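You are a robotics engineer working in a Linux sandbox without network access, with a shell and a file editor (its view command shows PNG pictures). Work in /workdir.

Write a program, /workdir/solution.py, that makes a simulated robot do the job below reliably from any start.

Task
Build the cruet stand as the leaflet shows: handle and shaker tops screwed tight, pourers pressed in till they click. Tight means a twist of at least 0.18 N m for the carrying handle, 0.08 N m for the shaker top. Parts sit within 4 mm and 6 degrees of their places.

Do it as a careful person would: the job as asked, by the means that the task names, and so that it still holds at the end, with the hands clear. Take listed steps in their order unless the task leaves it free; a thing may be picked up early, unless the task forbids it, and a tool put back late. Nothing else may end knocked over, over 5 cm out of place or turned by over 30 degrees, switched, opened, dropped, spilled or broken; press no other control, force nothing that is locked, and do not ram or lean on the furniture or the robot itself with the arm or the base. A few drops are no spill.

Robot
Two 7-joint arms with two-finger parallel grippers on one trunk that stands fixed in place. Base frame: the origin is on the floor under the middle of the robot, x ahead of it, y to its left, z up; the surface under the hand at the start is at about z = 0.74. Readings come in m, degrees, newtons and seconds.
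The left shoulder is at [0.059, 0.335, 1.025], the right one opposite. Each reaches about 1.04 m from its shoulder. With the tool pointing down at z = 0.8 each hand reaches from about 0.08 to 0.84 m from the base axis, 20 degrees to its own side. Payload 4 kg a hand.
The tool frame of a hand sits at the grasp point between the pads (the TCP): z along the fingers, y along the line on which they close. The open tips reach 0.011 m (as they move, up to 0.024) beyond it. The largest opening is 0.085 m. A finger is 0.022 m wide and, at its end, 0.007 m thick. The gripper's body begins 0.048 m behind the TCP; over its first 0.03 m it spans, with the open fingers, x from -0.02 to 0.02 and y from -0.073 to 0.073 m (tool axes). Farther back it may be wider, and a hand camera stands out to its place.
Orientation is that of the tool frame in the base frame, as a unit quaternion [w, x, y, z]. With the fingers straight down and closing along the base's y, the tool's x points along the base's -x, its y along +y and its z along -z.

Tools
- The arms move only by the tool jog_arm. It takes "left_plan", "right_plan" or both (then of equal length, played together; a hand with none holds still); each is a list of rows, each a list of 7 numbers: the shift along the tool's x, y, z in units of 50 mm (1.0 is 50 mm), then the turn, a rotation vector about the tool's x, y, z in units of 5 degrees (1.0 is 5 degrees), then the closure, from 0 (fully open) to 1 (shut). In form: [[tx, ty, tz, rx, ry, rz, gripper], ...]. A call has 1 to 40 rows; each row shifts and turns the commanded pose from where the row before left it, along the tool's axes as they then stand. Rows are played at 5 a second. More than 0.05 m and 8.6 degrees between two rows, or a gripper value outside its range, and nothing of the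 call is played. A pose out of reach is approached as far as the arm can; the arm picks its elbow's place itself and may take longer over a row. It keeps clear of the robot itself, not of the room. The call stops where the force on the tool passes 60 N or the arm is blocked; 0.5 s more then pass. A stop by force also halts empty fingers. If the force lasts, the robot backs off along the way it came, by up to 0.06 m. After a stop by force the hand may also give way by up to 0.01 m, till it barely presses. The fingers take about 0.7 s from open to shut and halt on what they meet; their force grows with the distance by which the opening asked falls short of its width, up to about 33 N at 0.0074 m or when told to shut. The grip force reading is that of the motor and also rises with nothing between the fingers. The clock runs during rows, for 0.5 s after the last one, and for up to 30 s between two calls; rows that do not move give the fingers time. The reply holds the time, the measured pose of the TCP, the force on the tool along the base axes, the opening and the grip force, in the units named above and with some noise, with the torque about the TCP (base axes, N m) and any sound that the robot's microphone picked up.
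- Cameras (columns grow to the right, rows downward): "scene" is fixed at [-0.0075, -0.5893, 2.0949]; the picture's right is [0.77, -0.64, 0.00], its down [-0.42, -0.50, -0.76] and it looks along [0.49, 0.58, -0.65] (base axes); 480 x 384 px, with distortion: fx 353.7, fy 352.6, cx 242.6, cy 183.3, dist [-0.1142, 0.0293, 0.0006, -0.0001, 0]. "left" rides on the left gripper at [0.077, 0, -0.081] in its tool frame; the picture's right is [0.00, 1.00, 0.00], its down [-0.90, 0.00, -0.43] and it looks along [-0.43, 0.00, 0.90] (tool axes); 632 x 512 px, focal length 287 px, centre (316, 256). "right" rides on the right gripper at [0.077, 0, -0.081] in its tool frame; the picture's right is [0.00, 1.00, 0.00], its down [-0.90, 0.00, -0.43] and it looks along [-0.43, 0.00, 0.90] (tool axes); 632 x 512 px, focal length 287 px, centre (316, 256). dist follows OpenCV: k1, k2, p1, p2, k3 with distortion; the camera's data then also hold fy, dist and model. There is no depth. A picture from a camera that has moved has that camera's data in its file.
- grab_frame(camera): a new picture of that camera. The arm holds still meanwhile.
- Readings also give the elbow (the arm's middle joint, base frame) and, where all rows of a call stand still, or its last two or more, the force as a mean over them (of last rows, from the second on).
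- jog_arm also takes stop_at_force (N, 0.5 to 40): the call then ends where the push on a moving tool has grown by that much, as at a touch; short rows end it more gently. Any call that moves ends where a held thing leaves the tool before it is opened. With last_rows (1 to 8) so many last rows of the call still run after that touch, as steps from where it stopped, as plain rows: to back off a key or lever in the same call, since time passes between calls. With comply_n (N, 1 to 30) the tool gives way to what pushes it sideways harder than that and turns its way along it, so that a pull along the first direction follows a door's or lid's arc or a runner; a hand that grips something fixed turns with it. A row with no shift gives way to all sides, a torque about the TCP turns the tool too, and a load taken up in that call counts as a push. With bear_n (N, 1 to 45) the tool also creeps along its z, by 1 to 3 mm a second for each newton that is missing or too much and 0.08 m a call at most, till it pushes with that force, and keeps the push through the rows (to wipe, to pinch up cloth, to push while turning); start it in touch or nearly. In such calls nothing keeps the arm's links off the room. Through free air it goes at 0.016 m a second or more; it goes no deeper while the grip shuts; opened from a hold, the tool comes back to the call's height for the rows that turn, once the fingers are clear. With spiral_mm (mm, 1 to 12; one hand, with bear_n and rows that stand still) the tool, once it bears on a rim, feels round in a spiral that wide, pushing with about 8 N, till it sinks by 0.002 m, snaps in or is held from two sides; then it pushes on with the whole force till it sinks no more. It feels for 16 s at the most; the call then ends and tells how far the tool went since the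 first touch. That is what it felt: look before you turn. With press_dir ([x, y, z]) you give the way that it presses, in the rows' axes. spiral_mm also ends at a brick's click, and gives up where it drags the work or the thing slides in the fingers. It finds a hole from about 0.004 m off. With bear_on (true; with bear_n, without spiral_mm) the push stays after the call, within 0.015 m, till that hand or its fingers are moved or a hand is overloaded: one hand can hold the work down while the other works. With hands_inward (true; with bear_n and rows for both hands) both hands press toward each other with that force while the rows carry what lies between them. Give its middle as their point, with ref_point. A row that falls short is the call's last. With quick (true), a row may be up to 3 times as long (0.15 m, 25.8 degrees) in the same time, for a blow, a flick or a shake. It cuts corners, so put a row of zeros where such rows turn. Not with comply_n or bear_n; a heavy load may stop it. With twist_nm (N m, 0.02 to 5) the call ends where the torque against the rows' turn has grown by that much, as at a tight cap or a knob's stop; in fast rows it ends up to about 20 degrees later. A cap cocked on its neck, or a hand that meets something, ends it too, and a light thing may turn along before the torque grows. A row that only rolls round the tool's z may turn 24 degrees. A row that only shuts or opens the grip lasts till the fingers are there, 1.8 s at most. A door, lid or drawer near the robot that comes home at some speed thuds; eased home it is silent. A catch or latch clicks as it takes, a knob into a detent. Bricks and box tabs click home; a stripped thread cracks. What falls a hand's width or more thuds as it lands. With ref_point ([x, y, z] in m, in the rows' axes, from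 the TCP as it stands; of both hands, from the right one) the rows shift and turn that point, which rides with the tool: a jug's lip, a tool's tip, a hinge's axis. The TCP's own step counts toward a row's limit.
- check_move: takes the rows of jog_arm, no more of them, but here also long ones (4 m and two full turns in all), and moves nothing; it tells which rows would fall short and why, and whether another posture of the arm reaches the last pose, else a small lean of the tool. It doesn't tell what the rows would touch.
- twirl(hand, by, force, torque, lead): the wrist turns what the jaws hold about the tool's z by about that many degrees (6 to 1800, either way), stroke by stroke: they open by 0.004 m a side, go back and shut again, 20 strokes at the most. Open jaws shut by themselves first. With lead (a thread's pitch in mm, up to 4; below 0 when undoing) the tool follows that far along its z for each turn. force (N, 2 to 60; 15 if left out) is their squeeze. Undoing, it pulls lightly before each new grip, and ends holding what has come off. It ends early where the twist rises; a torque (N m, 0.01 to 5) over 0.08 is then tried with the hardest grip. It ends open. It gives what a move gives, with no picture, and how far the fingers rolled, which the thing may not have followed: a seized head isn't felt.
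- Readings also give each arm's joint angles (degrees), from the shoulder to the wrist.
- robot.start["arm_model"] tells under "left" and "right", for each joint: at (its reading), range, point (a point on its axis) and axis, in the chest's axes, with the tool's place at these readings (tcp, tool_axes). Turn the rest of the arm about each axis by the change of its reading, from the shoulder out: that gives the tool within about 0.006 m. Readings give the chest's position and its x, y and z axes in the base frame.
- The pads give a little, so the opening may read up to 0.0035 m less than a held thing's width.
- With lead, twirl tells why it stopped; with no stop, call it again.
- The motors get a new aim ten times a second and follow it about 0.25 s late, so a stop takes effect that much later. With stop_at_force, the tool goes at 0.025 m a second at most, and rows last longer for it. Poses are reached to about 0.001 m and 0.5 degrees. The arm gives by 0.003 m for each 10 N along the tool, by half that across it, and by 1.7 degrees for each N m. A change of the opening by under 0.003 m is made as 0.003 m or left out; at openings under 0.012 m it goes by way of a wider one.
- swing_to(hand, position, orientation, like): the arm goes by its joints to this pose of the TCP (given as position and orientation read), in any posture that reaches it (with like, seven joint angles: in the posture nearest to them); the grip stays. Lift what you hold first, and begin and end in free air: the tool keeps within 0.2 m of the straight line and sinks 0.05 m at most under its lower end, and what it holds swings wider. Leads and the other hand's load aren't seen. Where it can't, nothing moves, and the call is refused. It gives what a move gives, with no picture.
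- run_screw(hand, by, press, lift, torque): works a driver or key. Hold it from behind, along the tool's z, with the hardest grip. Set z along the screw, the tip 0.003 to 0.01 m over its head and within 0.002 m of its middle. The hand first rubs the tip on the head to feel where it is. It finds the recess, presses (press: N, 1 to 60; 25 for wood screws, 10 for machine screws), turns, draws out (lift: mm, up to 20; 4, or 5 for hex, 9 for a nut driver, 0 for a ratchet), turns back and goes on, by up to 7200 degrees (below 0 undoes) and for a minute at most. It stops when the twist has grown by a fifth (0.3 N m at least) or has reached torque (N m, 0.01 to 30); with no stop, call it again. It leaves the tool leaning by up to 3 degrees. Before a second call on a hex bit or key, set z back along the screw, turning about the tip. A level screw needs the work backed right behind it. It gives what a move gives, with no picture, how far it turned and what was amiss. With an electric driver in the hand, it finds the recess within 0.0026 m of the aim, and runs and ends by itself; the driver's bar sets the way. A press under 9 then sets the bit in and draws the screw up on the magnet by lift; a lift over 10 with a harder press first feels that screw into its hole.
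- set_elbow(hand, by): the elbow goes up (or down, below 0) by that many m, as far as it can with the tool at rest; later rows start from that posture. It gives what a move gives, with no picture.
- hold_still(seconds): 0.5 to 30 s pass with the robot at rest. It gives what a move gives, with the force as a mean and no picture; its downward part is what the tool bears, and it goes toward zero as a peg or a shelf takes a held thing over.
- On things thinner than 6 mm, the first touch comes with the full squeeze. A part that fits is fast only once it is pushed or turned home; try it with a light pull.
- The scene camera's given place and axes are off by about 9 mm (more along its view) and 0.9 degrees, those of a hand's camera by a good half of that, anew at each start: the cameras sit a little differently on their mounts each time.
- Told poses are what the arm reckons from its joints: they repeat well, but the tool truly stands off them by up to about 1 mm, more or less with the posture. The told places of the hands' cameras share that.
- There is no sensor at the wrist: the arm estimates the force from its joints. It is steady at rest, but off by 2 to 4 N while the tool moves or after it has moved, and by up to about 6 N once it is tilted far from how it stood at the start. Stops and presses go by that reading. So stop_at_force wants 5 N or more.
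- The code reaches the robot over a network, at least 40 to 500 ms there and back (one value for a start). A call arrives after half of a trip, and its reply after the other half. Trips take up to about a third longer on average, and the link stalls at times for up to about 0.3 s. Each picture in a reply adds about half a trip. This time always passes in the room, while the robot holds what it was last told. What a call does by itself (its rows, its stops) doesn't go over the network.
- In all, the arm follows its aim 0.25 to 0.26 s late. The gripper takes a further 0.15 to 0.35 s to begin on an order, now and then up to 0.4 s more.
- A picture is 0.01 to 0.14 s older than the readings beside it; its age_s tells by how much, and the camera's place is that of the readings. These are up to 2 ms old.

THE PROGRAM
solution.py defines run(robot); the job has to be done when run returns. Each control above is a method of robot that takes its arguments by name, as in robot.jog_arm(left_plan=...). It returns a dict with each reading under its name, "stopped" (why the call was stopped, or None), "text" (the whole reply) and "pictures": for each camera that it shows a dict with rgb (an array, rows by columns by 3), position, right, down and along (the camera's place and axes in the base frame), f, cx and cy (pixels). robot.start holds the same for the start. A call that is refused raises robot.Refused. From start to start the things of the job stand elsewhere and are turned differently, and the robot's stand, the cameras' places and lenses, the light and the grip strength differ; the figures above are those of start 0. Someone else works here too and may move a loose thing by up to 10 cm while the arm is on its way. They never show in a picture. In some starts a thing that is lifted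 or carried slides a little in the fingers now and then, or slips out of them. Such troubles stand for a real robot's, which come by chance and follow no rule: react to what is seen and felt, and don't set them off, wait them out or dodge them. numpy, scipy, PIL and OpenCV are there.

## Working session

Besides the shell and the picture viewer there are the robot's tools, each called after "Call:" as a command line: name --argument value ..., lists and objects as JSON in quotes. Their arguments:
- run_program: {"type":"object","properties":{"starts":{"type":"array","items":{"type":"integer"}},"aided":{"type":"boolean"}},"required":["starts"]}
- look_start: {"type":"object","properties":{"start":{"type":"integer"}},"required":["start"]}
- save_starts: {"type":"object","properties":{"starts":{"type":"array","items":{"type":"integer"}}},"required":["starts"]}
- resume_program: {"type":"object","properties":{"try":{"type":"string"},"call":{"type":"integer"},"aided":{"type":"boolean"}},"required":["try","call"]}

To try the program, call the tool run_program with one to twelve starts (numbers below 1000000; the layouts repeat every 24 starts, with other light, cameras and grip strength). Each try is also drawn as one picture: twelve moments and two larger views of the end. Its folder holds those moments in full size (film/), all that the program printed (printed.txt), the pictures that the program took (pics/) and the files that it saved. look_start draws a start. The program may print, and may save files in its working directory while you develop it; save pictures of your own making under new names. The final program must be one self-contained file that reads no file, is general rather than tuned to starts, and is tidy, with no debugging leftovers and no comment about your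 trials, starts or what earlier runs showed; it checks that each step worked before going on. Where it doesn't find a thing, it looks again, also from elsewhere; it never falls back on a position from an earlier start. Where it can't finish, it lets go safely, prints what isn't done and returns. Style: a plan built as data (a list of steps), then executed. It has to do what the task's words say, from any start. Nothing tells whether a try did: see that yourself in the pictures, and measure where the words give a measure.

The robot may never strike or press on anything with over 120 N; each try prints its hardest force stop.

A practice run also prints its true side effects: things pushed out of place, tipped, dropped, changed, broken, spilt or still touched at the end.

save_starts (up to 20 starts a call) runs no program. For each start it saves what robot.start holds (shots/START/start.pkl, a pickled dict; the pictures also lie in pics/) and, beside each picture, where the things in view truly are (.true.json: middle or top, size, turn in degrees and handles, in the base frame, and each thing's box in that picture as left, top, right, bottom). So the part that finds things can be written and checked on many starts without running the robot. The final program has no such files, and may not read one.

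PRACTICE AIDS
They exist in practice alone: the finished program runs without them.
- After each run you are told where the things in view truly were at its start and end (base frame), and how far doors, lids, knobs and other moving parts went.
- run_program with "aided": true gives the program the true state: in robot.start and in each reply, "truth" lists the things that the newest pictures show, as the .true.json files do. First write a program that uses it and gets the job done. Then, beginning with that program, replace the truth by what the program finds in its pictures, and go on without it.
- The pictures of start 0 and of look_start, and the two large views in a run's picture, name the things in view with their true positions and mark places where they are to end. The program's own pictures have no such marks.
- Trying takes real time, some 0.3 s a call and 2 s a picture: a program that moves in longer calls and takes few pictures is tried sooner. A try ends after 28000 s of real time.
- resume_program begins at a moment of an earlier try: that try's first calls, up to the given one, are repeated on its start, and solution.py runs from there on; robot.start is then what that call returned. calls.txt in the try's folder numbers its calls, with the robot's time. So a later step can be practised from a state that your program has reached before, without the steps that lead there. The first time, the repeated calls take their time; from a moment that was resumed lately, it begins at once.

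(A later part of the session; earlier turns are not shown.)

```bash
cd /workdir && cat src/e_job.py | head -520
```

```text
# ---------------------------------------------------------------- the job

@dataclass
class Seat:
    """Where a part belongs in the frame of its host. It meets the rim when it is entry above that
    and rests loose above it till it is fastened; it is in when it stops less than short of there (mm)."""
    kind: str
    host: str
    place: tuple
    entry: float
    short: float
    loose: float = 0


SEATS = {
    "rail": Seat("rail", "stand", (0, 0, 44), 24, 3),
    "handle": Seat("handle", "rail", (0, 26, 8), 16, 7, 5),
    "oil cruet": Seat("oil cruet", "rail", (-48, 26, -28), 36, 10),
    "vinegar cruet": Seat("vinegar cruet", "rail", (48, 26, -28), 36, 10),
    "oil pourer": Seat("pourer", "oil cruet", (0, 0, 100), 12, 5, 2),
    "vinegar pourer": Seat("pourer", "vinegar cruet", (0, 0, 100), 12, 5, 2),
    "salt shaker": Seat("salt shaker", "rail", (-52, -33, -28), 36, 10),
    "pepper shaker": Seat("pepper shaker", "rail", (52, -33, -28), 36, 10),
    "salt top": Seat("top", "salt shaker", (0, 0, 58.5), 7.5, 1.2, 5),
    "pepper top": Seat("top", "pepper shaker", (0, 0, 58.5), 7.5, 1.2, 5),
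    "toothpick pot": Seat("pot", "rail", (0, -35, -28), 36, 10),
}
STOCK = list(CUES) + ["top", "pourer"]
WHOLE_TABLE = NEAR_CORNER, (0.96, 0.55)
AREAS = {"red board": WHOLE_TABLE, "white board": WHOLE_TABLE, "leaflet": ((0.6, -0.5), (1.1, 0.5))}
# The left hand's poses for a survey (x, y, z, yaw, lean); the right hand mirrors them.
SURVEY = [(0.45, 0.28, 1.03, 12, 0), (0.66, 0.30, 1.02, 12, 8), (0.60, 0.08, 1.02, 10, 5), (0.62, 0.16, 1.0, 90, 0),
          (0.66, 0.38, 1.0, 90, 0), (0.48, 0.12, 1.0, 180, 0), (0.58, 0.06, 1.0, 270, 0), (0.64, 0.28, 1.0, 270, 0)]
SECOND_SURVEY = [(0.70, 0.42, 0.98, 30, 20), (0.68, 0.18, 0.98, 30, 15), (0.42, 0.36, 0.98, 120, -15),
                 (0.60, 0.32, 0.98, 150, -15), (0.56, 0.12, 0.98, 200, -15), (0.40, 0.14, 1.0, 230, -15)]
# For each attempt at a seat: how much better the pictures must show the part slid in the fingers
# than not, and the rings (radius in mm, count) on which the way in is felt for.
ATTEMPTS = [(0.28, [(0, 1), (1.7, 6)]), (0.05, [(0, 1), (1.7, 6), (3.3, 12)]), (0.15, [(0, 1), (1.7, 6), (3.3, 12)])]
STAND_SPOTS = np.array(list(product((0.46, 0.42, 0.38, 0.35), (0, -0.05, 0.05, -0.1, 0.1), [TABLE])))
CONFIRMED, SEATED = 0.7, 0.9
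TRIES = 5


def backed(tool):
    return tool.shifted(-BACK * tool.z)


def grip_from_above(kind):
    return next(grip for grip in grips(kind) if grip.lean == 0)


class Job:
    def __init__(self, robot):
        self.robot, self.room, self.placed, self.lost = robot, Room(), {}, []
        self.arms = [Arm(robot, "left"), Arm(robot, "right")]
        # A refused call, or a fit that breaks down, fails a try at a step like any other trouble.
        self.troubles = Trouble, robot.Refused, ValueError, IndexError, cv2.error

    # -------- getting about

    def check_hold(self, arm):
        if arm.held and arm.width < max(arm.grip.width / 2, arm.grip.width - 7 * MM):
            arm.stay(4)
            if arm.width < 2 * MM:
                self.lost.append(arm.held)
                arm.held = None
            raise Trouble("it slipped from the fingers")

    def check_arrival(self, arm, pose, stopped):
        self.check_hold(arm)
        distance, degrees = arm.pose.gap(pose)
        if distance > 0.008 or degrees > 4:
            raise Trouble(f"the {arm.side} arm falls short: {stopped}")

    def go(self, arm, pose, stride=0.04):
        distance, degrees = arm.pose.gap(pose)
        if distance > 1.5 * MM or degrees > 1:
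            self.check_arrival(arm, pose, arm.move(pose, stride))

    def travel(self, arm, goal):
        for other in self.arms:
            if other is not arm and goal is not arm.rest and other.pose.gap(other.rest)[0] > 0.02:
                self.travel(other, other.rest)
        routes = (self.room.route(arm, arm.pose, goal, arm.balls(), arm.held, berth) for berth in (BERTH, BERTH / 2))
        if (legs := next(filter(None, routes), None)) is None:
            raise Trouble(f"the {arm.side} arm finds no clear way")
        for i, pose in enumerate(legs):
            if i == 1:
                self.check_arrival(arm, pose, arm.swing(pose))
            else:
                self.go(arm, pose, 0.03 if arm.held else 0.045)

    # -------- looking

    def sweep(self, poses):
        views = []
        for arm in self.arms:
            for x, y, z, yaw, lean in poses:
                self.travel(arm, Pose(np.array([x, arm.sign * y, z]), pointing(arm.sign * yaw, lean)))
                views.append(arm.look())
        return views

    def look_round(self, point, count=5):
        """Pictures of a point from well above, from directions as unlike as the arm can reach."""
        arm = min(self.arms, key=lambda arm: length(point - arm.shoulder))
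        R = np.array([pointing(yaw, lean) for lean in (-22, 0, 20) for yaw in SPINS[::2]])
        tools = Pose(point - R @ (CAMERA + 0.3 * GAZE), R)
        tools = tools[(arm.slack(tools) > 3) & (self.room.gaps(tools, arm.balls(), None).min(1) > 0.025)]
        chosen, gazes, views = [0], tools.R @ GAZE, []
        for _ in range(min(count, len(gazes)) - 1):
            chosen.append(length(gazes[:, None] - gazes[chosen]).min(1).argmax())
        for i in sorted(chosen[:len(gazes)], key=lambda i: arm.joints(tools[i])[6]):
            self.travel(arm, tools[i])
            views.append(arm.look())
        return views

    def beside(self, arm, hover, away):
        """A pose for a second picture: to one side of the hover and farther off, if the arm can."""
        poses = hover.shifted(np.array([far * away + side * hover.R[:, 1]
                                        for far, side in product((0.04, 0), (0.05, -0.05, 0))]))
        costs = self.room.crowding(poses, arm.balls(), arm.held, FAR) + [0, 0, 0.5, 0.5, 0.5, 3]
        costs[arm.slack(poses) < 0] = np.inf
        return poses[costs.argmin()] if costs.min() < np.inf else hover

    def search(self, kind, ignored=(), near=None, lenience=0):
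        """Finds a thing anew: round where it was, else wherever a sweep shows something like it.
        Neighbours that turn out to have been knocked count as lost."""
        views, boards = [], self.room.round_the_boards()
        for more, area in ((SURVEY, boards), ([], boards), (SECOND_SURVEY, boards), ([], WHOLE_TABLE),
                           ([], WHOLE_TABLE), ([], None)):
            if near is not None:
                close = self.look_round(np.r_[near[:2], TABLE + 0.03])
                self.lost += [thing for thing in self.neighbours(np.r_[near[:2], TABLE], 0.13)
                              if thing not in self.lost and self.missing(thing, close)]
                views += close
                others = self.room.without(*self.lost, *ignored)
                if found := views and find(kind, (near[:2] - 0.17, near[:2] + 0.17), views, others, lenience):
                    return found
            views += self.sweep(more)
            hint = area and find(kind, area, views, self.room.without(*self.lost, *ignored), lenience + 0.4)
            near, lenience = hint.middle if hint else None, lenience + 0.04
        raise Trouble(f"the {kind} is not to be seen")

    def missing(self, thing, views):
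        """Whether the views show the thing's place, and the thing not in it."""
        others = self.room.without(thing, *self.lost)
        return len(best_views(thing, views, others)) > 1 and judge(thing, views, others)[0] < CONFIRMED - 0.1

    def find_lost(self):
        """Finds what has fallen or been moved; the stand is found with all that sits in it."""
        for _ in range(len(STOCK)):
            if not self.lost:
                return
            thing, built, lenience = self.lost[0], [], 0
            if thing in self.placed.values():
                built, lenience = list(self.placed.values()), 0.4
            sought = self.base() if built else thing
            self.adopt(sought, self.search(sought.kind, built, sought.middle, lenience).pose)
            self.lost = [other for other in self.lost if other is not thing]

    def confirm(self, thing, views, lenience=0):
        """Fits a thing that should be where it was last seen; tells whether it is, in the newest
        view too."""
        others = self.room.without(thing)
        mark, fit = refit(thing, views, others, leeway_of(thing))
        if thing.lies:
            rest = refit(at_rest(thing, others), views, others, (8, 8, 0.3, 0.1, 0.3, 6), frame(UP, thing.pose.z))
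            fit = rest[1] if rest[0] > mark - 0.22 else fit
            mark = max(mark, rest[0])
        newest, needed = best_views(fit, views[-1:], others), CONFIRMED - lenience
        if mark < needed or newest and judge(fit, newest, others, (0.3,) * 6)[0] < needed - 0.25:
            return False
        self.adopt(thing, right_way_round(fit, views, others).pose)
        return True

    def adopt(self, thing, pose):
        """Gives a thing its new pose; the stand takes along what sits in it."""
        if isinstance(thing.shape, Lathe):
            thing.pose = Pose(pose.p, frame(pose.z, thing.pose.R[:, 0]))
            return
        change = pose @ thing.pose.inverse()
        for part in self.placed.values() if thing in self.placed.values() else [thing]:
            part.pose = change @ part.pose

    def see_in_hand(self, arm, views, margin):
        """Measures how the held thing sits between the fingers, where it may have slid or swung."""
        thing, axes = arm.held, arm.pose.R
        roll = 2 if isinstance(thing.shape, Slab) else 0.3
        mark, fit = judge(thing, views, [], (0.6, 0.3, 0.6, 0.3, 0.6, roll), axes)
        slid = jiggle(thing, views, (1.5, 0.3, 7, 0.3, 3, roll), axes)
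        slid_mark, slid = judge(slid, views, [], (1.5, 0.3, 9, 0.3, 3, roll), axes, thing)
        self.adopt(thing, (slid if slid_mark > mark + margin else fit).pose)
        arm.in_hand = arm.pose.inverse() @ thing.pose

    # -------- taking and putting

    def home_in(self, thing, make_plan):
        """Plans, brings the hand over the thing, and checks there that the plan still fits."""
        for lenience in (0, 0, 0.1, 0.15, 0.2):
            self.find_lost()
            way = make_plan()
            if way is None:
                self.lost.append(thing)
                raise Trouble(f"no way to get at the {thing.kind}")
            arm, thing.pose = way.arm, way.start
            hover = backed(way.start @ way.grip.hold)
            self.travel(arm, self.beside(arm, hover, -hover.z))
            arm.open(way.grip.opening)
            views = [arm.look()]
            self.travel(arm, hover)
            if not self.confirm(thing, views + [arm.look()], lenience):
                self.lost.append(thing)
                continue
            distance, degrees = thing.pose.gap(way.start)
            cost = rate(self.room, arm, thing, way.grip, stack([thing.pose]), LIFT)[0]
            if distance < 0.008 and degrees < 8 and cost < np.inf:
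                return way
        raise Trouble(f"the {thing.kind} is never where it was seen")

    def reach(self, arm, tool):
        self.go(arm, backed(tool))
        arm.settle(backed(tool))
        if arm.feel(tool, 0.005, 8) > 2.5 * MM:
            raise Trouble("something is in the fingers' way")
        arm.settle(tool)

    def grasp(self, arm, grip):
        arm.shut()
        if abs(arm.width + MM - grip.width) > 4.5 * MM:
            raise Trouble("the fingers did not close on it")

    def let_go(self, arm, opening):
        arm.open(opening)
        self.go(arm, backed(arm.pose), stride=0.012)

    def roll(self, thing, way):
        arm, tool = way.arm, thing.pose @ way.grip.hold
        along = way.end.p - way.start.p
        self.reach(arm, tool.shifted(2 * MM * UP))
        arm.move(tool.shifted(-MM * UP), 0.002)
        arm.move(arm.pose.shifted(2 * along), 0.002, bear_n=6)
        arm.move(arm.pose.shifted(0.008 * UP), 0.002)
        self.go(arm, backed(arm.pose))
        thing.pose = thing.pose.shifted(along)

    def base(self):
        """The uppermost plate of the stand, as far as it is built."""
        return self.placed.get("rail", self.placed["stand"])

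    def seat_pose(self, name, loose=False):
        seat = SEATS[name]
        host = self.placed[seat.host].pose
        return Pose(host @ ((seat.place + loose * seat.loose * UP) * MM), host.R if seat.kind == "rail" else np.eye(3))

    def plan(self, thing, name=None):
        """A way to the named seat, else onto the free table, else to roll the thing free; or None."""
        goals = table_goals(self.room, self.arms, thing)
        if name:
            entry = (SEATS[name].entry - SEATS[name].loose) * MM
            goals.insert(0, Goal([self.seat_pose(name, loose=True)], [0], entry, 20, name))
        way = plan_transfer(self.room, self.arms, thing, goals)
        if thing.lies and (way is None or way.grip.opening - way.grip.width < 7 * MM):
            return plan_roll(self.room, self.arms, thing) or way
        return way

    def neighbours(self, point, within):
        """The loose small parts round a point, the nearest first."""
        ranged = sorted(self.room.without(*self.placed.values()), key=lambda thing: length(thing.middle - point))
        return [thing for thing in ranged if isinstance(thing.shape, Lathe) and length(thing.middle - point) < within]

    def can_get(self, thing, things):
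        """Whether a hand could take the thing from among these things."""
        room = Room(things, self.room.sides)
        return plan_transfer(room, self.arms, thing, table_goals(room, self.arms, thing)) is not None

    def clearing_shift(self, thing):
        """A shift of the stand that frees a thing beside it, or else helps most; or None."""
        built, stand = list(self.placed.values()), self.placed.get("stand")
        if not built or stand.distance(thing.middle) > 0.1:
            return None
        loose, rim = Room(self.room.without(*built)), np.c_[stand.shape.skirt[:, :3], 0 * stand.shape.skirt[:, 0]]
        shifts = [shift for shift in sorted(STAND_SPOTS - stand.pose.p, key=length) if length(shift) > 0.02]
        gaps = [loose.gaps(stand.pose.shifted(np.outer(steps(0, 1.1, 0.1), shift) + 0.01 * UP), rim, None)[:, 1:]
                for shift in [np.zeros(3)] + shifts]
        shifts = [shift for shift, gap in zip(shifts, gaps[1:]) if (gap > np.minimum(gaps[0], 0.006) - MM).all()]
        for shift in shifts:
            if self.can_get(thing, loose.things + [Thing(part.kind, part.pose.shifted(shift)) for part in built]):
                return shift
        best = max([np.zeros(3)] + shifts, key=lambda shift: stand.distance(thing.middle - shift))
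        return best if best.any() else None

    def shift_stand(self, shift):
        """Carries the stand just over the table by its handle, or drags it while it has none."""
        part = self.placed.get("handle", self.base())
        grip, lift = grip_from_above(part.kind), 0.01 * (part.kind == "handle") * UP
        arm = self.hover_over(part, grip)
        tool = part.pose @ grip.hold
        self.lost.append(part)
        self.reach(arm, tool)
        self.grasp(arm, grip)
        for by in (lift, lift + shift):
            self.go(arm, tool.shifted(by), stride=0.005)
        arm.feel(tool.shifted(shift), 0.002, 8)
        self.let_go(arm, grip.opening)
        self.adopt(self.base(), self.base().pose.shifted(shift))
        self.find_lost()

    def make_room(self, thing):
        """Moves a neighbour, or the stand, that keeps the hands from the thing; tells whether it did."""
        movable = [other for other in self.neighbours(thing.middle, 0.25)[:6]
                   if other is not thing and self.plan(other)]
        culprit = next((other for other in movable if self.can_get(thing, self.room.without(other))), None)
        if culprit:
            self.bring(culprit)
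        elif (shift := self.clearing_shift(thing)) is not None:
            self.shift_stand(shift)
        elif movable and length(movable[0].middle - thing.middle) < 0.1:
            self.bring(movable[0])
        else:
            return False
        return True

    def transfer(self, thing, name=None):
        """Brings the thing one stage nearer to the named seat, or else onto the free table.
        Tells whether it has arrived."""
        def make_plan():
            for _ in range(3):
                if (way := self.plan(thing, name)) or not self.make_room(thing):
                    return way
            return self.plan(thing, name)

        way = self.home_in(thing, make_plan)
        if way.goal is None:
            self.roll(thing, way)
            return False
        arm, tool = way.arm, thing.pose @ way.grip.hold
        try:
            self.reach(arm, tool)
            self.grasp(arm, way.grip)
        except Trouble:
            self.lost.append(thing)
            raise
        arm.hold(thing, way.grip)
        self.go(arm, tool.shifted(LIFT * UP), stride=0.01)
        self.put(way)
        return way.goal.seat == name

    def put(self, way):
        """Carries the held thing to the way's end, lowers it by touch and lets go."""
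        arm, goal, thing = way.arm, way.goal, way.arm.held
        for attempt, (margin, rings) in enumerate(ATTEMPTS):
            tool = self.aim(way, margin)
            above = tool.shifted((goal.entry + 0.008) * UP)
            self.go(arm, above, stride=0.012)
            if self.lower(arm, tool, rings, (SEATS[goal.seat].short + attempt) * MM if goal.seat else np.inf):
                if not goal.seat and way.end.z[2] > 0.9:
                    thing.pose = Pose(np.r_[thing.pose.p[:2], TABLE], frame(UP, thing.pose.R[:, 0]))
                self.let_go(arm, way.grip.opening)
                return
            self.go(arm, Pose(np.r_[arm.pose.p[:2], above.p[2]], tool.R), stride=0.006)
        raise Trouble("it does not go in")

    def lower(self, arm, tool, rings, short):
        """Feels downward at the tool's pose and round it, till the held thing sinks far enough."""
        for radius, count in rings:
            for offset in turn(UP, np.arange(count) * 360 / count) @ X * radius * MM:
                arm.settle(Pose(np.r_[tool.p[:2], arm.pose.p[2]] + offset, tool.R))
                arm.feel(tool.shifted(offset - 0.008 * UP), 0.002, 6)
                self.check_hold(arm)
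                if arm.pose.p[2] - tool.p[2] < short:
                    return True
                arm.move(arm.pose.shifted(4 * MM * UP), 0.004)
        return False

    def aim(self, way, margin):
        """Hovers over the way's end; tells from the pictures where the tool has to go."""
        arm, goal, end, views, bare, tools = way.arm, way.goal, way.end, [], [], []
        hover = (end @ arm.in_hand.inverse()).shifted((goal.entry + HOVER) * UP)
        turned = [part for part in (arm.held, *self.placed.values()) if isinstance(part.shape, Lathe)]
        for pose in [self.beside(arm, hover, UP), hover] if goal.seat else [hover]:
            self.travel(arm, pose)
            views.append(arm.look())
            bare.append(views[-1].without(part.pose @ part.shape.around for part in turned))
            tools.append(arm.pose)
        if goal.seat:
            host = self.placed[SEATS[goal.seat].host]
            if not (host in turned and self.confirm(host, views) or self.confirm(self.base(), bare)):
                self.lost.append(host)
                raise Trouble("the stand is not where it was")
            seat = self.seat_pose(goal.seat, loose=True)
            end = seat if isinstance(arm.held.shape, Slab) else Pose(seat.p, end.R)
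        views[0].carry(arm.pose @ tools[0].inverse())
        self.see_in_hand(arm, views, margin)
        return end @ arm.in_hand.inverse()

    def loose(self, kind):
        """A thing of this kind that is not built in yet."""
        self.find_lost()
        spare = [thing for thing in self.room.without(*self.placed.values()) if thing.kind == kind]
        if not spare:
            spare = [self.search(kind)]
            self.room.things += spare
        return min(spare, key=lambda thing: thing.lies + thing.middle[0])

    def bring(self, thing, name=None):
        if not any(self.transfer(thing, name) for _ in range(8)):
            raise Trouble(f"the {thing.kind} does not get any nearer")

    def uncover(self, thing):
        """Puts aside what leans or lies on the thing."""
        for other in self.room.without(thing, *self.placed.values()):
            below = other.pose @ other.shape.around - np.multiply.outer([[0.008], [0.016], [0.024]], UP)
            if isinstance(other.shape, Lathe) and thing.distance(below).min() < -3 * MM:
                self.bring(other)

    def sits(self, thing, name, views):
        """Whether the pictures show the thing in its seat; if so it counts as built in."""
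        seated, others = Thing(thing.kind, self.seat_pose(name, loose=True)), self.room.without(thing)
        mark, fit = refit(seated, views, others, (3, 3, 5, 2, 2, 2))
        fit = right_way_round(fit, views, others)
        if mark < SEATED or length(fit.middle - seated.middle) > 5 * MM or angle(fit.pose.z, UP) > 6:
            return False
        thing.pose, self.placed[name] = seated.pose, thing
        self.lost = [other for other in self.lost if other is not thing]
        return True

    def found_seated(self, thing, name):
        """Looks from all sides whether the thing is in its seat."""
        views = self.look_round(self.seat_pose(name) @ thing.shape.middle)
        self.confirm(self.base(), views)
        return self.sits(thing, name, views)

    def hover_over(self, thing, grip):
        """Brings a hand over a part in the stand, straight above it, at the roomiest angle."""
        def make_plan():
            poses = spins_of(thing.kind, [thing.pose])
            ways = [Transfer(cost + length(arm.pose.p - thing.middle), arm, grip, poses[i], None, None)
                    for arm in self.arms for i, cost in enumerate(rate(self.room, arm, thing, grip, poses, LIFT))
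                    if cost < np.inf]
            return min(ways, key=lambda way: way.cost, default=None)
        return self.home_in(thing, make_plan).arm

    def height_above(self, arm, thing, seat):
        """Feels with the shut fingertips how far the thing under the hand stands above its seat."""
        touch = Pose(np.r_[thing.pose.p[:2], seat.p[2] + thing.shape.height + fingertip(0)], arm.pose.R)
        self.go(arm, touch.shifted(0.012 * UP), stride=0.012)
        arm.shut()
        arm.feel(touch.shifted(-0.005 * UP), 0.002, 5)
        height = arm.pose.p[2] - touch.p[2]
        self.go(arm, touch.shifted(0.012 * UP), stride=0.012)
        return height

    def longest_stroke(self, top, grip, seat):
        """The arm that has most room to turn a shaker top, the top's angle to begin at, and the degrees."""
        spins, runs = np.arange(0, 360, 5.0), []
        for arm in self.arms:
            tools = seat.spun(-spins) @ grip.hold
            slack = arm.slack(tools)
            free = (slack > 5) & (self.room.gaps(tools, grip.balls, top).min(1) > 2 * MM)
            runs += [(np.argmin(np.r_[np.roll(free, -i)[:20], False]), slack[i], i, arm) for i in range(len(spins))]
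        count, _, first, arm = max(runs, key=lambda run: run[:2])
        if count < 5:
            raise Trouble("there is no room to turn it")
        return arm, seat.spun(-spins[first]).R, 5.0 * (count - 1)

    def stroke(self, arm, tool, grip, degrees, press):
        """Grips at the tool's pose, presses and turns, lets go and turns back."""
        arm.settle(tool)
        self.grasp(arm, grip)
        arm.stay(3, bear_n=press)
        arm.move(arm.pose.spun(degrees), bear_n=press)
        arm.move(arm.pose.shifted(press * GIVE * UP))
        arm.open(grip.opening)
        arm.move(tool)

    # -------- the steps

    def survey(self, _):
        for arm in self.arms[::-1]:
            arm.swing(arm.rest)
        views = self.sweep(SURVEY)
        for arm, own in zip(self.arms, (views[:len(SURVEY)], views[len(SURVEY):])):
            arm.camera = calibrate(own)
            for view in own:
                view.adopt(arm.camera)
        self.room.things, missing = [], list(STOCK)
        for more in ([], SECOND_SURVEY):
            views += self.sweep(more) if missing else []
            for kind in list(missing):
                area = AREAS.get(kind) or (self.room.round_the_boards() if self.room.things else WHOLE_TABLE)
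                if thing := find(kind, area, views, self.room.things):
                    self.room.things.append(thing)
                    missing.remove(kind)
        if {"red board", "white board", "leaflet", "stand"} & set(missing):
            raise Trouble("not to be seen: " + ", ".join(missing))
        across = np.concatenate([(thing.pose @ thing.shape.around)[:, 1] for thing in self.room.things])
        self.room.sides = across.min() - 0.06, across.max() + 0.06

    def draw_near(self, name):
        stand = self.loose(name)
        self.uncover(stand)
        self.bring(stand)
        if not self.confirm(stand, self.look_round(stand.middle, 3)):
            self.lost.append(stand)
            raise Trouble("the stand is not where it was put")
        self.placed[name] = stand

    def set_in(self, name):
        kind, seat = SEATS[name].kind, self.seat_pose(name)
        fallen = [thing for thing in self.lost if thing.kind == kind and length((thing.middle - seat.p)[:2]) < 0.1]
        if fallen and fallen[0] not in self.placed.values() and self.found_seated(fallen[0], name):
            return
        thing = self.loose(kind)
        self.uncover(thing)
        for arm in self.arms:
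            arm.heard = ""
        self.bring(thing, name)
        arm = min(self.arms, key=lambda arm: length(arm.pose.p - thing.middle))
```

```bash
cd /workdir && sed -n 520,660p src/e_job.py; cat src/d_plan.py
```

```text
        arm = min(self.arms, key=lambda arm: length(arm.pose.p - thing.middle))
        views = [arm.look()]
        self.travel(arm, self.beside(arm, arm.pose, UP))
        if not self.sits(thing, name, views + [arm.look()]) and not self.found_seated(thing, name):
            self.lost.append(thing)
            raise Trouble("it does not sit in its place")

    def screw_handle(self, name):
        handle, grip, stopped = self.placed[name], grip_from_above("handle"), None
        arm = self.hover_over(handle, grip)
        self.reach(arm, handle.pose @ grip.hold)
        for _ in range(3):
            stopped = stopped or arm.note(self.robot.twirl(hand=arm.side, by=900, force=30, torque=0.26, lead=1.25))
        arm.open(grip.opening)
        height = self.height_above(arm, handle, self.seat_pose(name))
        self.go(arm, backed(arm.pose))
        if "rose to the torque" not in str(stopped) or height > 3 * MM:
            raise Trouble("it is not screwed tight")
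        handle.pose, rail = self.seat_pose(name), self.placed["rail"]
        if not self.confirm(rail, self.look_round(rail.middle, 3)):
            self.lost.append(rail)

    def press_pourer(self, name):
        def clicked():
            return any(sound in arm.heard for arm in self.arms for sound in ("snap", "click"))

        pourer = self.placed[name]
        grip = Grip(Pose((0.030 + fingertip(0.008)) * UP, DOWN), 0.008, 0.02, 0, 0)
        arm = self.hover_over(pourer, grip)
        tool = pourer.pose @ grip.hold
        self.reach(arm, tool)
        arm.open(0.009)
        arm.move(tool.shifted(-0.04 * UP), 0.002, stop_at_force=40)
        if not clicked():
            arm.stay(10, bear_n=45)
        arm.move(tool, 0.004)
        self.let_go(arm, grip.opening)
        if not clicked():
            raise Trouble("it did not click")
        pourer.pose = self.seat_pose(name)

    def screw_top(self, name):
        """The shaker turns freely in its hole, so the hand presses it onto the stand while it turns
        the top: under 15 N it holds about 0.2 N m before it turns along. The top is tight once
        more turning brings it no lower."""
        top, grip, seat = self.placed[name], grip_from_above("top"), self.seat_pose(name)
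        arm, axes, degrees = self.longest_stroke(top, grip, seat)
        self.home_in(top, lambda: Transfer(0, arm, grip, Pose(top.pose.p, axes), None, None))
        run_down = [(degrees, 8)] * int(np.ceil(720 / degrees))
        tighten = [(degrees, 10)] * int(np.ceil(140 / degrees)) + [(min(degrees, 30), 15)] * 3
        heights = [self.height_above(arm, top, seat)]
        for strokes in [run_down] + 4 * [tighten]:
            arm.open(grip.opening)
            for i, (by, press) in enumerate(strokes):
                rise = np.clip(heights[-1] - 2.5 * MM * i * degrees / 360, 0, 5 * MM)
                tool = Pose(np.r_[top.pose.p[:2], seat.p[2] + rise + 1.5 * MM], axes) @ grip.hold
                if not i:
                    self.go(arm, tool, stride=0.006)
                self.stroke(arm, tool, grip, by, press)
            heights.append(self.height_above(arm, top, seat))
            if strokes is tighten and heights[-2] - heights[-1] < 0.6 * MM:
                break
        self.go(arm, backed(arm.pose))
        if heights[-1] > 2.5 * MM or heights[-2] - heights[-1] > 0.6 * MM:
            raise Trouble("it is not screwed tight")
        top.pose = Pose(np.r_[top.pose.p[:2], seat.p[2]])

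    def stand_back(self, _):
        """Takes both hands high and out to the sides, the right one with the work in view."""
        self.travel(self.arms[1], Pose(np.array([0.42, -0.36, 1.08]), pointing(90, 15)))

    # -------- when a step goes wrong

    def set_down(self, arm):
        """Puts what the hand holds on the free table."""
        thing = arm.held
        self.go(arm, arm.pose.shifted(max(0, TABLE + 0.06 - thing.pose.p[2]) * UP), stride=0.01)
        way = plan_put(self.room, thing, [(0, arm, arm.grip, thing.pose)], table_goals(self.room, self.arms, thing))
        if way is None:
            raise Trouble(f"no place to put the {thing.kind} down")
        self.put(way)

    def free_hand(self, arm):
        """Empties the hand and draws it back. What can't be carried off is lowered where it is."""
        if arm.held:
            with suppress(*self.troubles):
                self.set_down(arm)
                return
        if arm.held:
            self.lost.append(arm.held)
            arm.feel(arm.pose.shifted(max(0.4 - arm.pose.p[0], 0) * X), 0.005, 8)
            arm.feel(arm.pose.shifted((TABLE - arm.pose.p[2]) * UP), 0.004, 6)
        if arm.closure == 1 and arm.width > 2 * MM:
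            arm.open(arm.width + 0.01)
        if arm.pose.p[2] < OVERHEAD + 0.03:
            arm.move(backed(arm.pose), 0.012)

    def perform(self, action, name):
        """Tries a step till it works; tells whether it did."""
        for _ in range(TRIES):
            try:
                action(self, name)
                return True
            except self.troubles as trouble:
                print(f"{name}: {trouble}")
            for arm in self.arms:
                with suppress(*self.troubles):
                    self.free_hand(arm)
        return False


PLAN = [
    (Job.survey, "table"),
    (Job.draw_near, "stand"),
    (Job.set_in, "rail"),
    (Job.set_in, "handle"),
    (Job.screw_handle, "handle"),
    (Job.set_in, "oil cruet"),
    (Job.set_in, "vinegar cruet"),
    (Job.set_in, "oil pourer"),
    (Job.press_pourer, "oil pourer"),
    (Job.set_in, "vinegar pourer"),
    (Job.press_pourer, "vinegar pourer"),
    (Job.set_in, "salt shaker"),
    (Job.set_in, "pepper shaker"),
    (Job.set_in, "salt top"),
    (Job.screw_top, "salt top"),
    (Job.set_in, "pepper top"),
    (Job.screw_top, "pepper top"),
    (Job.set_in, "toothpick pot"),
]


def run(robot):
    job, left = Job(robot), list(PLAN)
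    while left and job.perform(*left[0]):
        left.pop(0)
    job.perform(Job.stand_back, "arms")
    undone = [f"{action.__name__.replace('_', ' ')} ({name})" for action, name in left]
    print("Not done: " + ", ".join(undone) if undone else "The cruet stand is built.")


# ---------------------------------------------------------------- free room

FAR, BERTH, OVERHEAD = 0.03, 0.02, TABLE + 0.19
RISES, PULLS = (0, 0.02, 0.04, 0.07, 0.1, 0.14, 0.2, 0.26), (0, 0.05, 0.12)


@dataclass
class Room:
    """The things on the table. To either side of them anything may stand, up to 0.15 m high; the
    table between them and the robot is free."""
    things: list = field(default_factory=list)
    sides: tuple = (-1.0, 1.0)

    def without(self, *things):
        return [thing for thing in self.things if thing not in things]

    def round_the_boards(self):
        """The area (low and high corner) where the parts are to be expected."""
        middles = np.array([thing.middle[:2] for thing in self.things if "board" in thing.kind])
        return middles.min(0) - (0.36, 0.24), middles.max(0) + 0.24

    def gaps(self, poses, balls, ignored):
        """For each pose, the gaps (FAR at most) from balls in its frame to the table and to each thing."""
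        centres = poses @ balls[:, :3]
        radii = np.broadcast_to(balls[:, 3], centres.shape[:2])
        x, y, height = np.moveaxis(centres - TABLE * UP, -1, 0)
        within = np.minimum(y - self.sides[0], self.sides[1] - y) + np.maximum(0.58 - x, 0)
        gaps = [(np.minimum(height, np.maximum(within, height - 0.15)) - radii).min(1)]
        for thing in self.without(ignored):
            offsets, gap = centres - thing.middle, np.full(radii.shape, FAR)
            near = np.einsum("ijk,ijk->ij", offsets, offsets) < (thing.shape.reach + FAR + radii)**2
            gap[near] = thing.distance(centres[near]) - radii[near]
            gaps.append(gap.min(1))
        return np.minimum(gaps, FAR).T

    def crowding(self, poses, balls, ignored, roomy=0.01):
        """A cost for each pose, which grows as gaps shrink and is infinite where one closes."""
        gaps = self.gaps(poses, balls, ignored)
        return np.where(gaps.min(1) < 0.8 * MM, np.inf, (np.maximum(1 - gaps / roomy, 0)**2).sum(1))

    def route(self, arm, start, goal, balls, held, berth=BERTH):
        """A clear way, or None: the goal alone where a short straight move will do, else the
        poses to go straight up to, to swing across to, and to go straight down to. What is
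        carried stays over the table."""
        ends = stack([start, goal])
        tight = np.minimum(self.gaps(ends, balls, held).min(1), 0.012) - 3 * MM
        nearest = min(ends.p[:, 0].min() - 0.02, 0.34) if held else 0

        def clear(path, margin):
            slack = arm.slack(path)
            return (slack.min() > min(slack[0], 0) - 3 and slack[-1] > -3 and path.p[:, 0].min() > nearest
                    and abs(np.diff(arm.joints(path), axis=0)).max() < 30
                    and self.gaps(path, balls, held).min() > margin)

        def straight(first, last):
            return stack([first, line(first, last, 0.015, 5)])

        @cache
        def above(i, height, pull):
            end = ends[i]
            for lower, upright in product((0, 0.06, 0.12), (0, 1)):
                shift = max(height - lower - end.p[2], 0) * UP + pull * unit((arm.shoulder - end.p) * [1, 1, 0])
                pose = end.turned(upright * np.cross(end.z, -UP), end.p).shifted(shift)
                if clear(straight(end, pose), tight[i]):
                    return pose
            return None

        distance, degrees = start.gap(goal)
        if distance < 0.08 and degrees < 30 and clear(straight(start, goal), tight.min()):
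            return [goal]
        level = max(*ends.p[:, 2], TABLE if held else OVERHEAD)
        for rise, *pulls in sorted(product(RISES, PULLS, PULLS), key=sum):
            first, last = (above(i, level + rise, pull) for i, pull in enumerate(pulls))
            if first and last and clear(arm.arc(first, last), berth):
                return [first, last, goal]
        return None


# ---------------------------------------------------------------- grips

LEANS = (0, 10, 20, 30, 45, 60, 75, 90, 105, 120, 135, 150)
SPINS = np.arange(0, 360, 15.0)
BACK, LIFT, HOVER, ROLL = 0.06, 0.025, 0.035, 0.03

# Where the pads bear: station on the axis, width there, how far the tips reach past it (mm);
# the least and the most that the fingers lean from the axis; and a cost.
CRUET_GRIPS = [(101, 21.4, 9, 0, 45, 0), (45, 46, 16, 45, 135, 0), (45, 46, 12, 45, 135, 0.6),
               (13, 46, 10, 90, 135, 0.9)]
SHAKER_GRIPS = [(48, 33, 7, 0, 30, 0), (36, 33, 11, 45, 120, 0), (36, 33, 8, 45, 120, 0.5)]
GRIPS = {
    "stand": [(35, 25, 10, 0, 30, 0)],
    "rail": [(4, 48, 2.5, 0, 0, 0), (5, 48, 2, 10, 10, 2)],
    "oil cruet": CRUET_GRIPS,
    "vinegar cruet": CRUET_GRIPS,
    "salt shaker": SHAKER_GRIPS,
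    "pepper shaker": SHAKER_GRIPS,
    "pot": [(47, 28, 6, 0, 30, 0), (36, 28, 6, 45, 120, 0)],
    "handle": [(114, 30, 11, 0, 30, 0), (60, 10, 5, 45, 120, 0), (42, 10, 5, 45, 120, 0.2),
               (78, 10, 5, 45, 120, 0.2), (114, 30, 6, 45, 120, 0.5), (11, 25, 5, 75, 105, 0.8)],
    "pourer": [(18, 21, 4, 0, 10, 0), (20, 21, 2.5, 20, 30, 0.3), (19, 21, 4, 60, 120, 0)],
    "top": [(8, 30, 5, 0, 0, 0), (10, 30, 4, 10, 20, 0.4), (12, 30, 4, 45, 120, 1), (5, 30, 4, 150, 180, 1)],
}


@dataclass(eq=False)
class Grip:
    """The tool's pose in a thing's frame, and what goes with it."""
    hold: Pose
    width: float
    opening: float
    lean: float
    cost: float

    @cached_property
    def balls(self):
        fingers = hand_balls(round(self.width / MM))
        return np.vstack([hand_balls(round(self.opening / MM)), fingers[fingers[:, 2] > 0.005]])


@cache
def grips(kind):
    shape, ways = SHAPES[kind], []
    flat = isinstance(shape, Slab)
    yaws = {"stand": SPINS, "rail": (90, 270)}.get(kind, [0])
    for station, width, depth, least, most, cost in GRIPS[kind]:
        leans = {side * lean for lean in LEANS for side in (-1, 1) if least <= lean <= most}
        ways += [((0, 26 * flat, station), pointing(yaw, lean), width, depth, abs(lean), cost)
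                 for lean in sorted(leans) for yaw in yaws]
    found = []
    for point, R, width, depth, lean, cost in ways:
        hold = Pose(np.array(point) * MM - R[:, 2] * (fingertip(width * MM) - depth * MM), R)
        for play, risk in ((20, 0),) if kind == "rail" else ((10, 0), (5, 0.8)):
            grip = Grip(hold, width * MM, (width + play) * MM, lean, cost + risk)
            balls = hand_balls(round(grip.opening / MM))
            if (shape.distance(hold @ balls[:, :3]) - balls[:, 3]).min() > 1.5 * MM:
                found.append(grip)
    return found


def spins_of(kind, poses):
    """A turned part may be taken and set down at any angle about its axis."""
    return stack([pose.spun(SPINS if isinstance(SHAPES[kind], Lathe) else SPINS[:1]) for pose in poses])


@dataclass
class Goal:
    """Poses that a thing may be brought to, with a cost for each. It meets their rim when it is
    entry above them, and the grip may lean so far from its axis."""
    poses: list
    costs: list
    entry: float = 0
    lean: float = 180
    seat: str = None


@dataclass
class Transfer:
    cost: float
    arm: Arm
    grip: Grip
    start: Pose
    end: Pose
    goal: Goal


def rate(room, arm, thing, grip, poses, rise):
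    """What it costs to have this grip on the thing at each of these poses, to come to it along
    the fingers, and to raise it."""
    tools = poses @ grip.hold
    costs, lean = np.full(len(tools.p), np.inf), angle(tools.z, -UP)
    roll = abs(90 - angle(tools.R[..., 1], UP))
    able = np.flatnonzero((lean < 92) & (roll < 35))
    if not len(able):
        return costs
    stages = [tools[able].shifted(by) for by in (0, -BACK * tools.z[able], rise * UP)]
    slack = np.min([arm.slack(stage) for stage in stages], 0)
    able, slack = able[slack > 0], slack[slack > 0]
    if not len(able):
        return costs
    tools, poses = tools[able], poses[able]
    lever = np.sum(np.cross((poses @ thing.shape.middle[None])[:, 0] - tools.p, UP) * tools.R[..., 1], 1)
    costs[able] = (0.5 * (lean[able] / 60)**2 + 0.5 * (roll[able] / 20)**2 + 0.5 * np.exp(-slack / 12)
                   + grip.lean / 60 * (grip.lean < 40) + 0.4 * (arm.sign * tools.p[:, 1] < -0.12)
                   + (lever / (0.02 if thing.kind == "stand" else 0.05))**2
                   + room.crowding(tools, grip.balls, thing))
    able, tools = able[np.isfinite(costs[able])], tools[np.isfinite(costs[able])]
    if len(able):
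        costs[able] += 0.3 * (room.crowding(tools.shifted(-0.6 * BACK * tools.z), grip.balls, thing)
                              + room.crowding(tools.shifted(LIFT * UP), grip.balls, thing))
    return costs


def plan_transfer(room, arms, thing, goals):
    """The cheapest way to bring the thing to one of the goals with one grip, or None."""
    starts, picks = spins_of(thing.kind, [thing.pose]), []
    for arm, grip in product(arms, grips(thing.kind)):
        costs = rate(room, arm, thing, grip, starts, LIFT) + grip.cost + length(thing.middle - arm.shoulder)
        if np.isfinite(costs.min()):
            picks.append((costs.min(), arm, grip, starts[costs.argmin()]))
    return plan_put(room, thing, picks, goals)


def plan_put(room, thing, picks, goals):
    """The cheapest way to a goal from one of the picks: (cost, arm, grip, the thing's pose)."""
    found = []
    for goal in goals:
        ends = spins_of(thing.kind, goal.poses)
        extras = np.repeat(goal.costs, len(ends.p) // len(goal.poses))
        for cost, arm, grip, start in sorted(picks, key=lambda pick: pick[0]):
            if grip.lean > goal.lean or cost + extras.min() > min([way.cost for way in found], default=np.inf):
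                continue
            costs = cost + extras + rate(room, arm, thing, grip, ends, goal.entry + HOVER)
            costs += angle(ends.R @ grip.hold.R[:, 0], start.R @ grip.hold.R[:, 0]) / 900
            points = grip.hold.inverse() @ thing.shape.around[::20]
            balls = np.vstack([grip.balls, np.c_[points, np.zeros(len(points))]])
            for i in np.argsort(costs)[:3]:
                if costs[i] < min([way.cost for way in found], default=np.inf) and room.route(
                        arm, (start @ grip.hold).shifted(LIFT * UP),
                        (ends[i] @ grip.hold).shifted((goal.entry + HOVER) * UP), balls, thing):
                    found.append(Transfer(costs[i], arm, grip, start, ends[i], goal))
    return min(found, key=lambda way: way.cost, default=None)


def plan_roll(room, arms, thing):
    """A way to roll a lying thing clear of what hems it in, under the shut fingertips, or None."""
    shape, ways = thing.shape, []
    start = Pose(thing.pose.p, frame(thing.pose.z, UP))
    top = shape.belly + shape.r.max() * X
    points = np.c_[shape.around[::5], np.zeros(len(shape.around[::5]))]
    for arm, side, facing, lean in product(arms, (-1, 1), (-1, 1), (-30, -15, 0, 15, 30)):
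        R, along = frame(turn(Y, lean) @ -X, facing * Y), side * start.R[:, 1]
        face = top - side * 8 * MM * Y + 7 * MM * abs(R[0, 1]) * X
        grip = Grip(Pose(face - R[:, 2] * fingertip(0), R), 0, 0, 90, 0)
        gain = -np.diff(room.gaps(start.shifted(np.outer([0, ROLL / 2], along)), points, thing).sum(1))[0] / 0.003
        cost = gain + rate(room, arm, thing, grip, start.shifted(np.outer([0, ROLL], along)), LIFT).sum()
        if gain < 0 and cost < np.inf:
            ways.append(Transfer(cost, arm, grip, start, start.shifted(ROLL / 2 * along), None))
    return min(ways, key=lambda way: way.cost, default=None)


def free_spots(room, thing, poses, costs, **details):
    """A goal from those of the poses that have room round them."""
    points = thing.shape.around[::7]
    gaps = room.gaps(stack(poses), np.c_[points, np.zeros(len(points))], thing)[:, 1:].min(1)
    costs = np.where(gaps > 0.012, costs + 2 * (1 - gaps / FAR), np.inf)
    return Goal([pose for pose, cost in zip(poses, costs) if cost < np.inf], costs[costs < np.inf], **details)


def table_goals(room, arms, thing):
    """Places on the free table in front of the robot: to stand the thing up, or to lay it so
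    that the next grip can."""
    if thing.kind == "stand":
        spots = np.array(list(product((0.42, 0.38, 0.34), (0, -0.05, 0.05), [TABLE])))
        goals = [free_spots(room, thing, [Pose(p, turn(UP, 180)) for p in spots], 8 * length(spots - spots[0]))]
    elif thing.kind == "rail":
        spots = np.array(list(product((0.4, 0.34), (-0.3, -0.22, 0.22, 0.3), [TABLE])))
        goals = [free_spots(room, thing, [Pose(p, turn(UP, 180)) for p in spots], np.full(len(spots), 20))]
    else:
        spots = np.array(list(product((0.42, 0.35), (-0.32, -0.24, 0.24, 0.32), [TABLE])))
        costs = 3 + length(abs(spots) - [0.42, 0.24, TABLE]) + 2 * (length(spots - thing.middle) < 0.07)
        lying = [Pose(p + thing.shape.r.max() * UP + np.sign(p[1]) * Y * thing.shape.height / 2,
                      frame(-np.sign(p[1]) * Y, UP)) for p in spots]
        grip = next(grip for grip in grips(thing.kind) if grip.lean == 60)
        later = [min(rate(room, arm, thing, grip, pose.spun(SPINS[::12]), LIFT).min() for arm in arms)
                 for pose in lying]
        goals = [free_spots(room, thing, [Pose(p) for p in spots], costs, lean=65),
                 free_spots(room, thing, lying, costs + 2 + later)]
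    return [goal for goal in goals if goal.poses]
```

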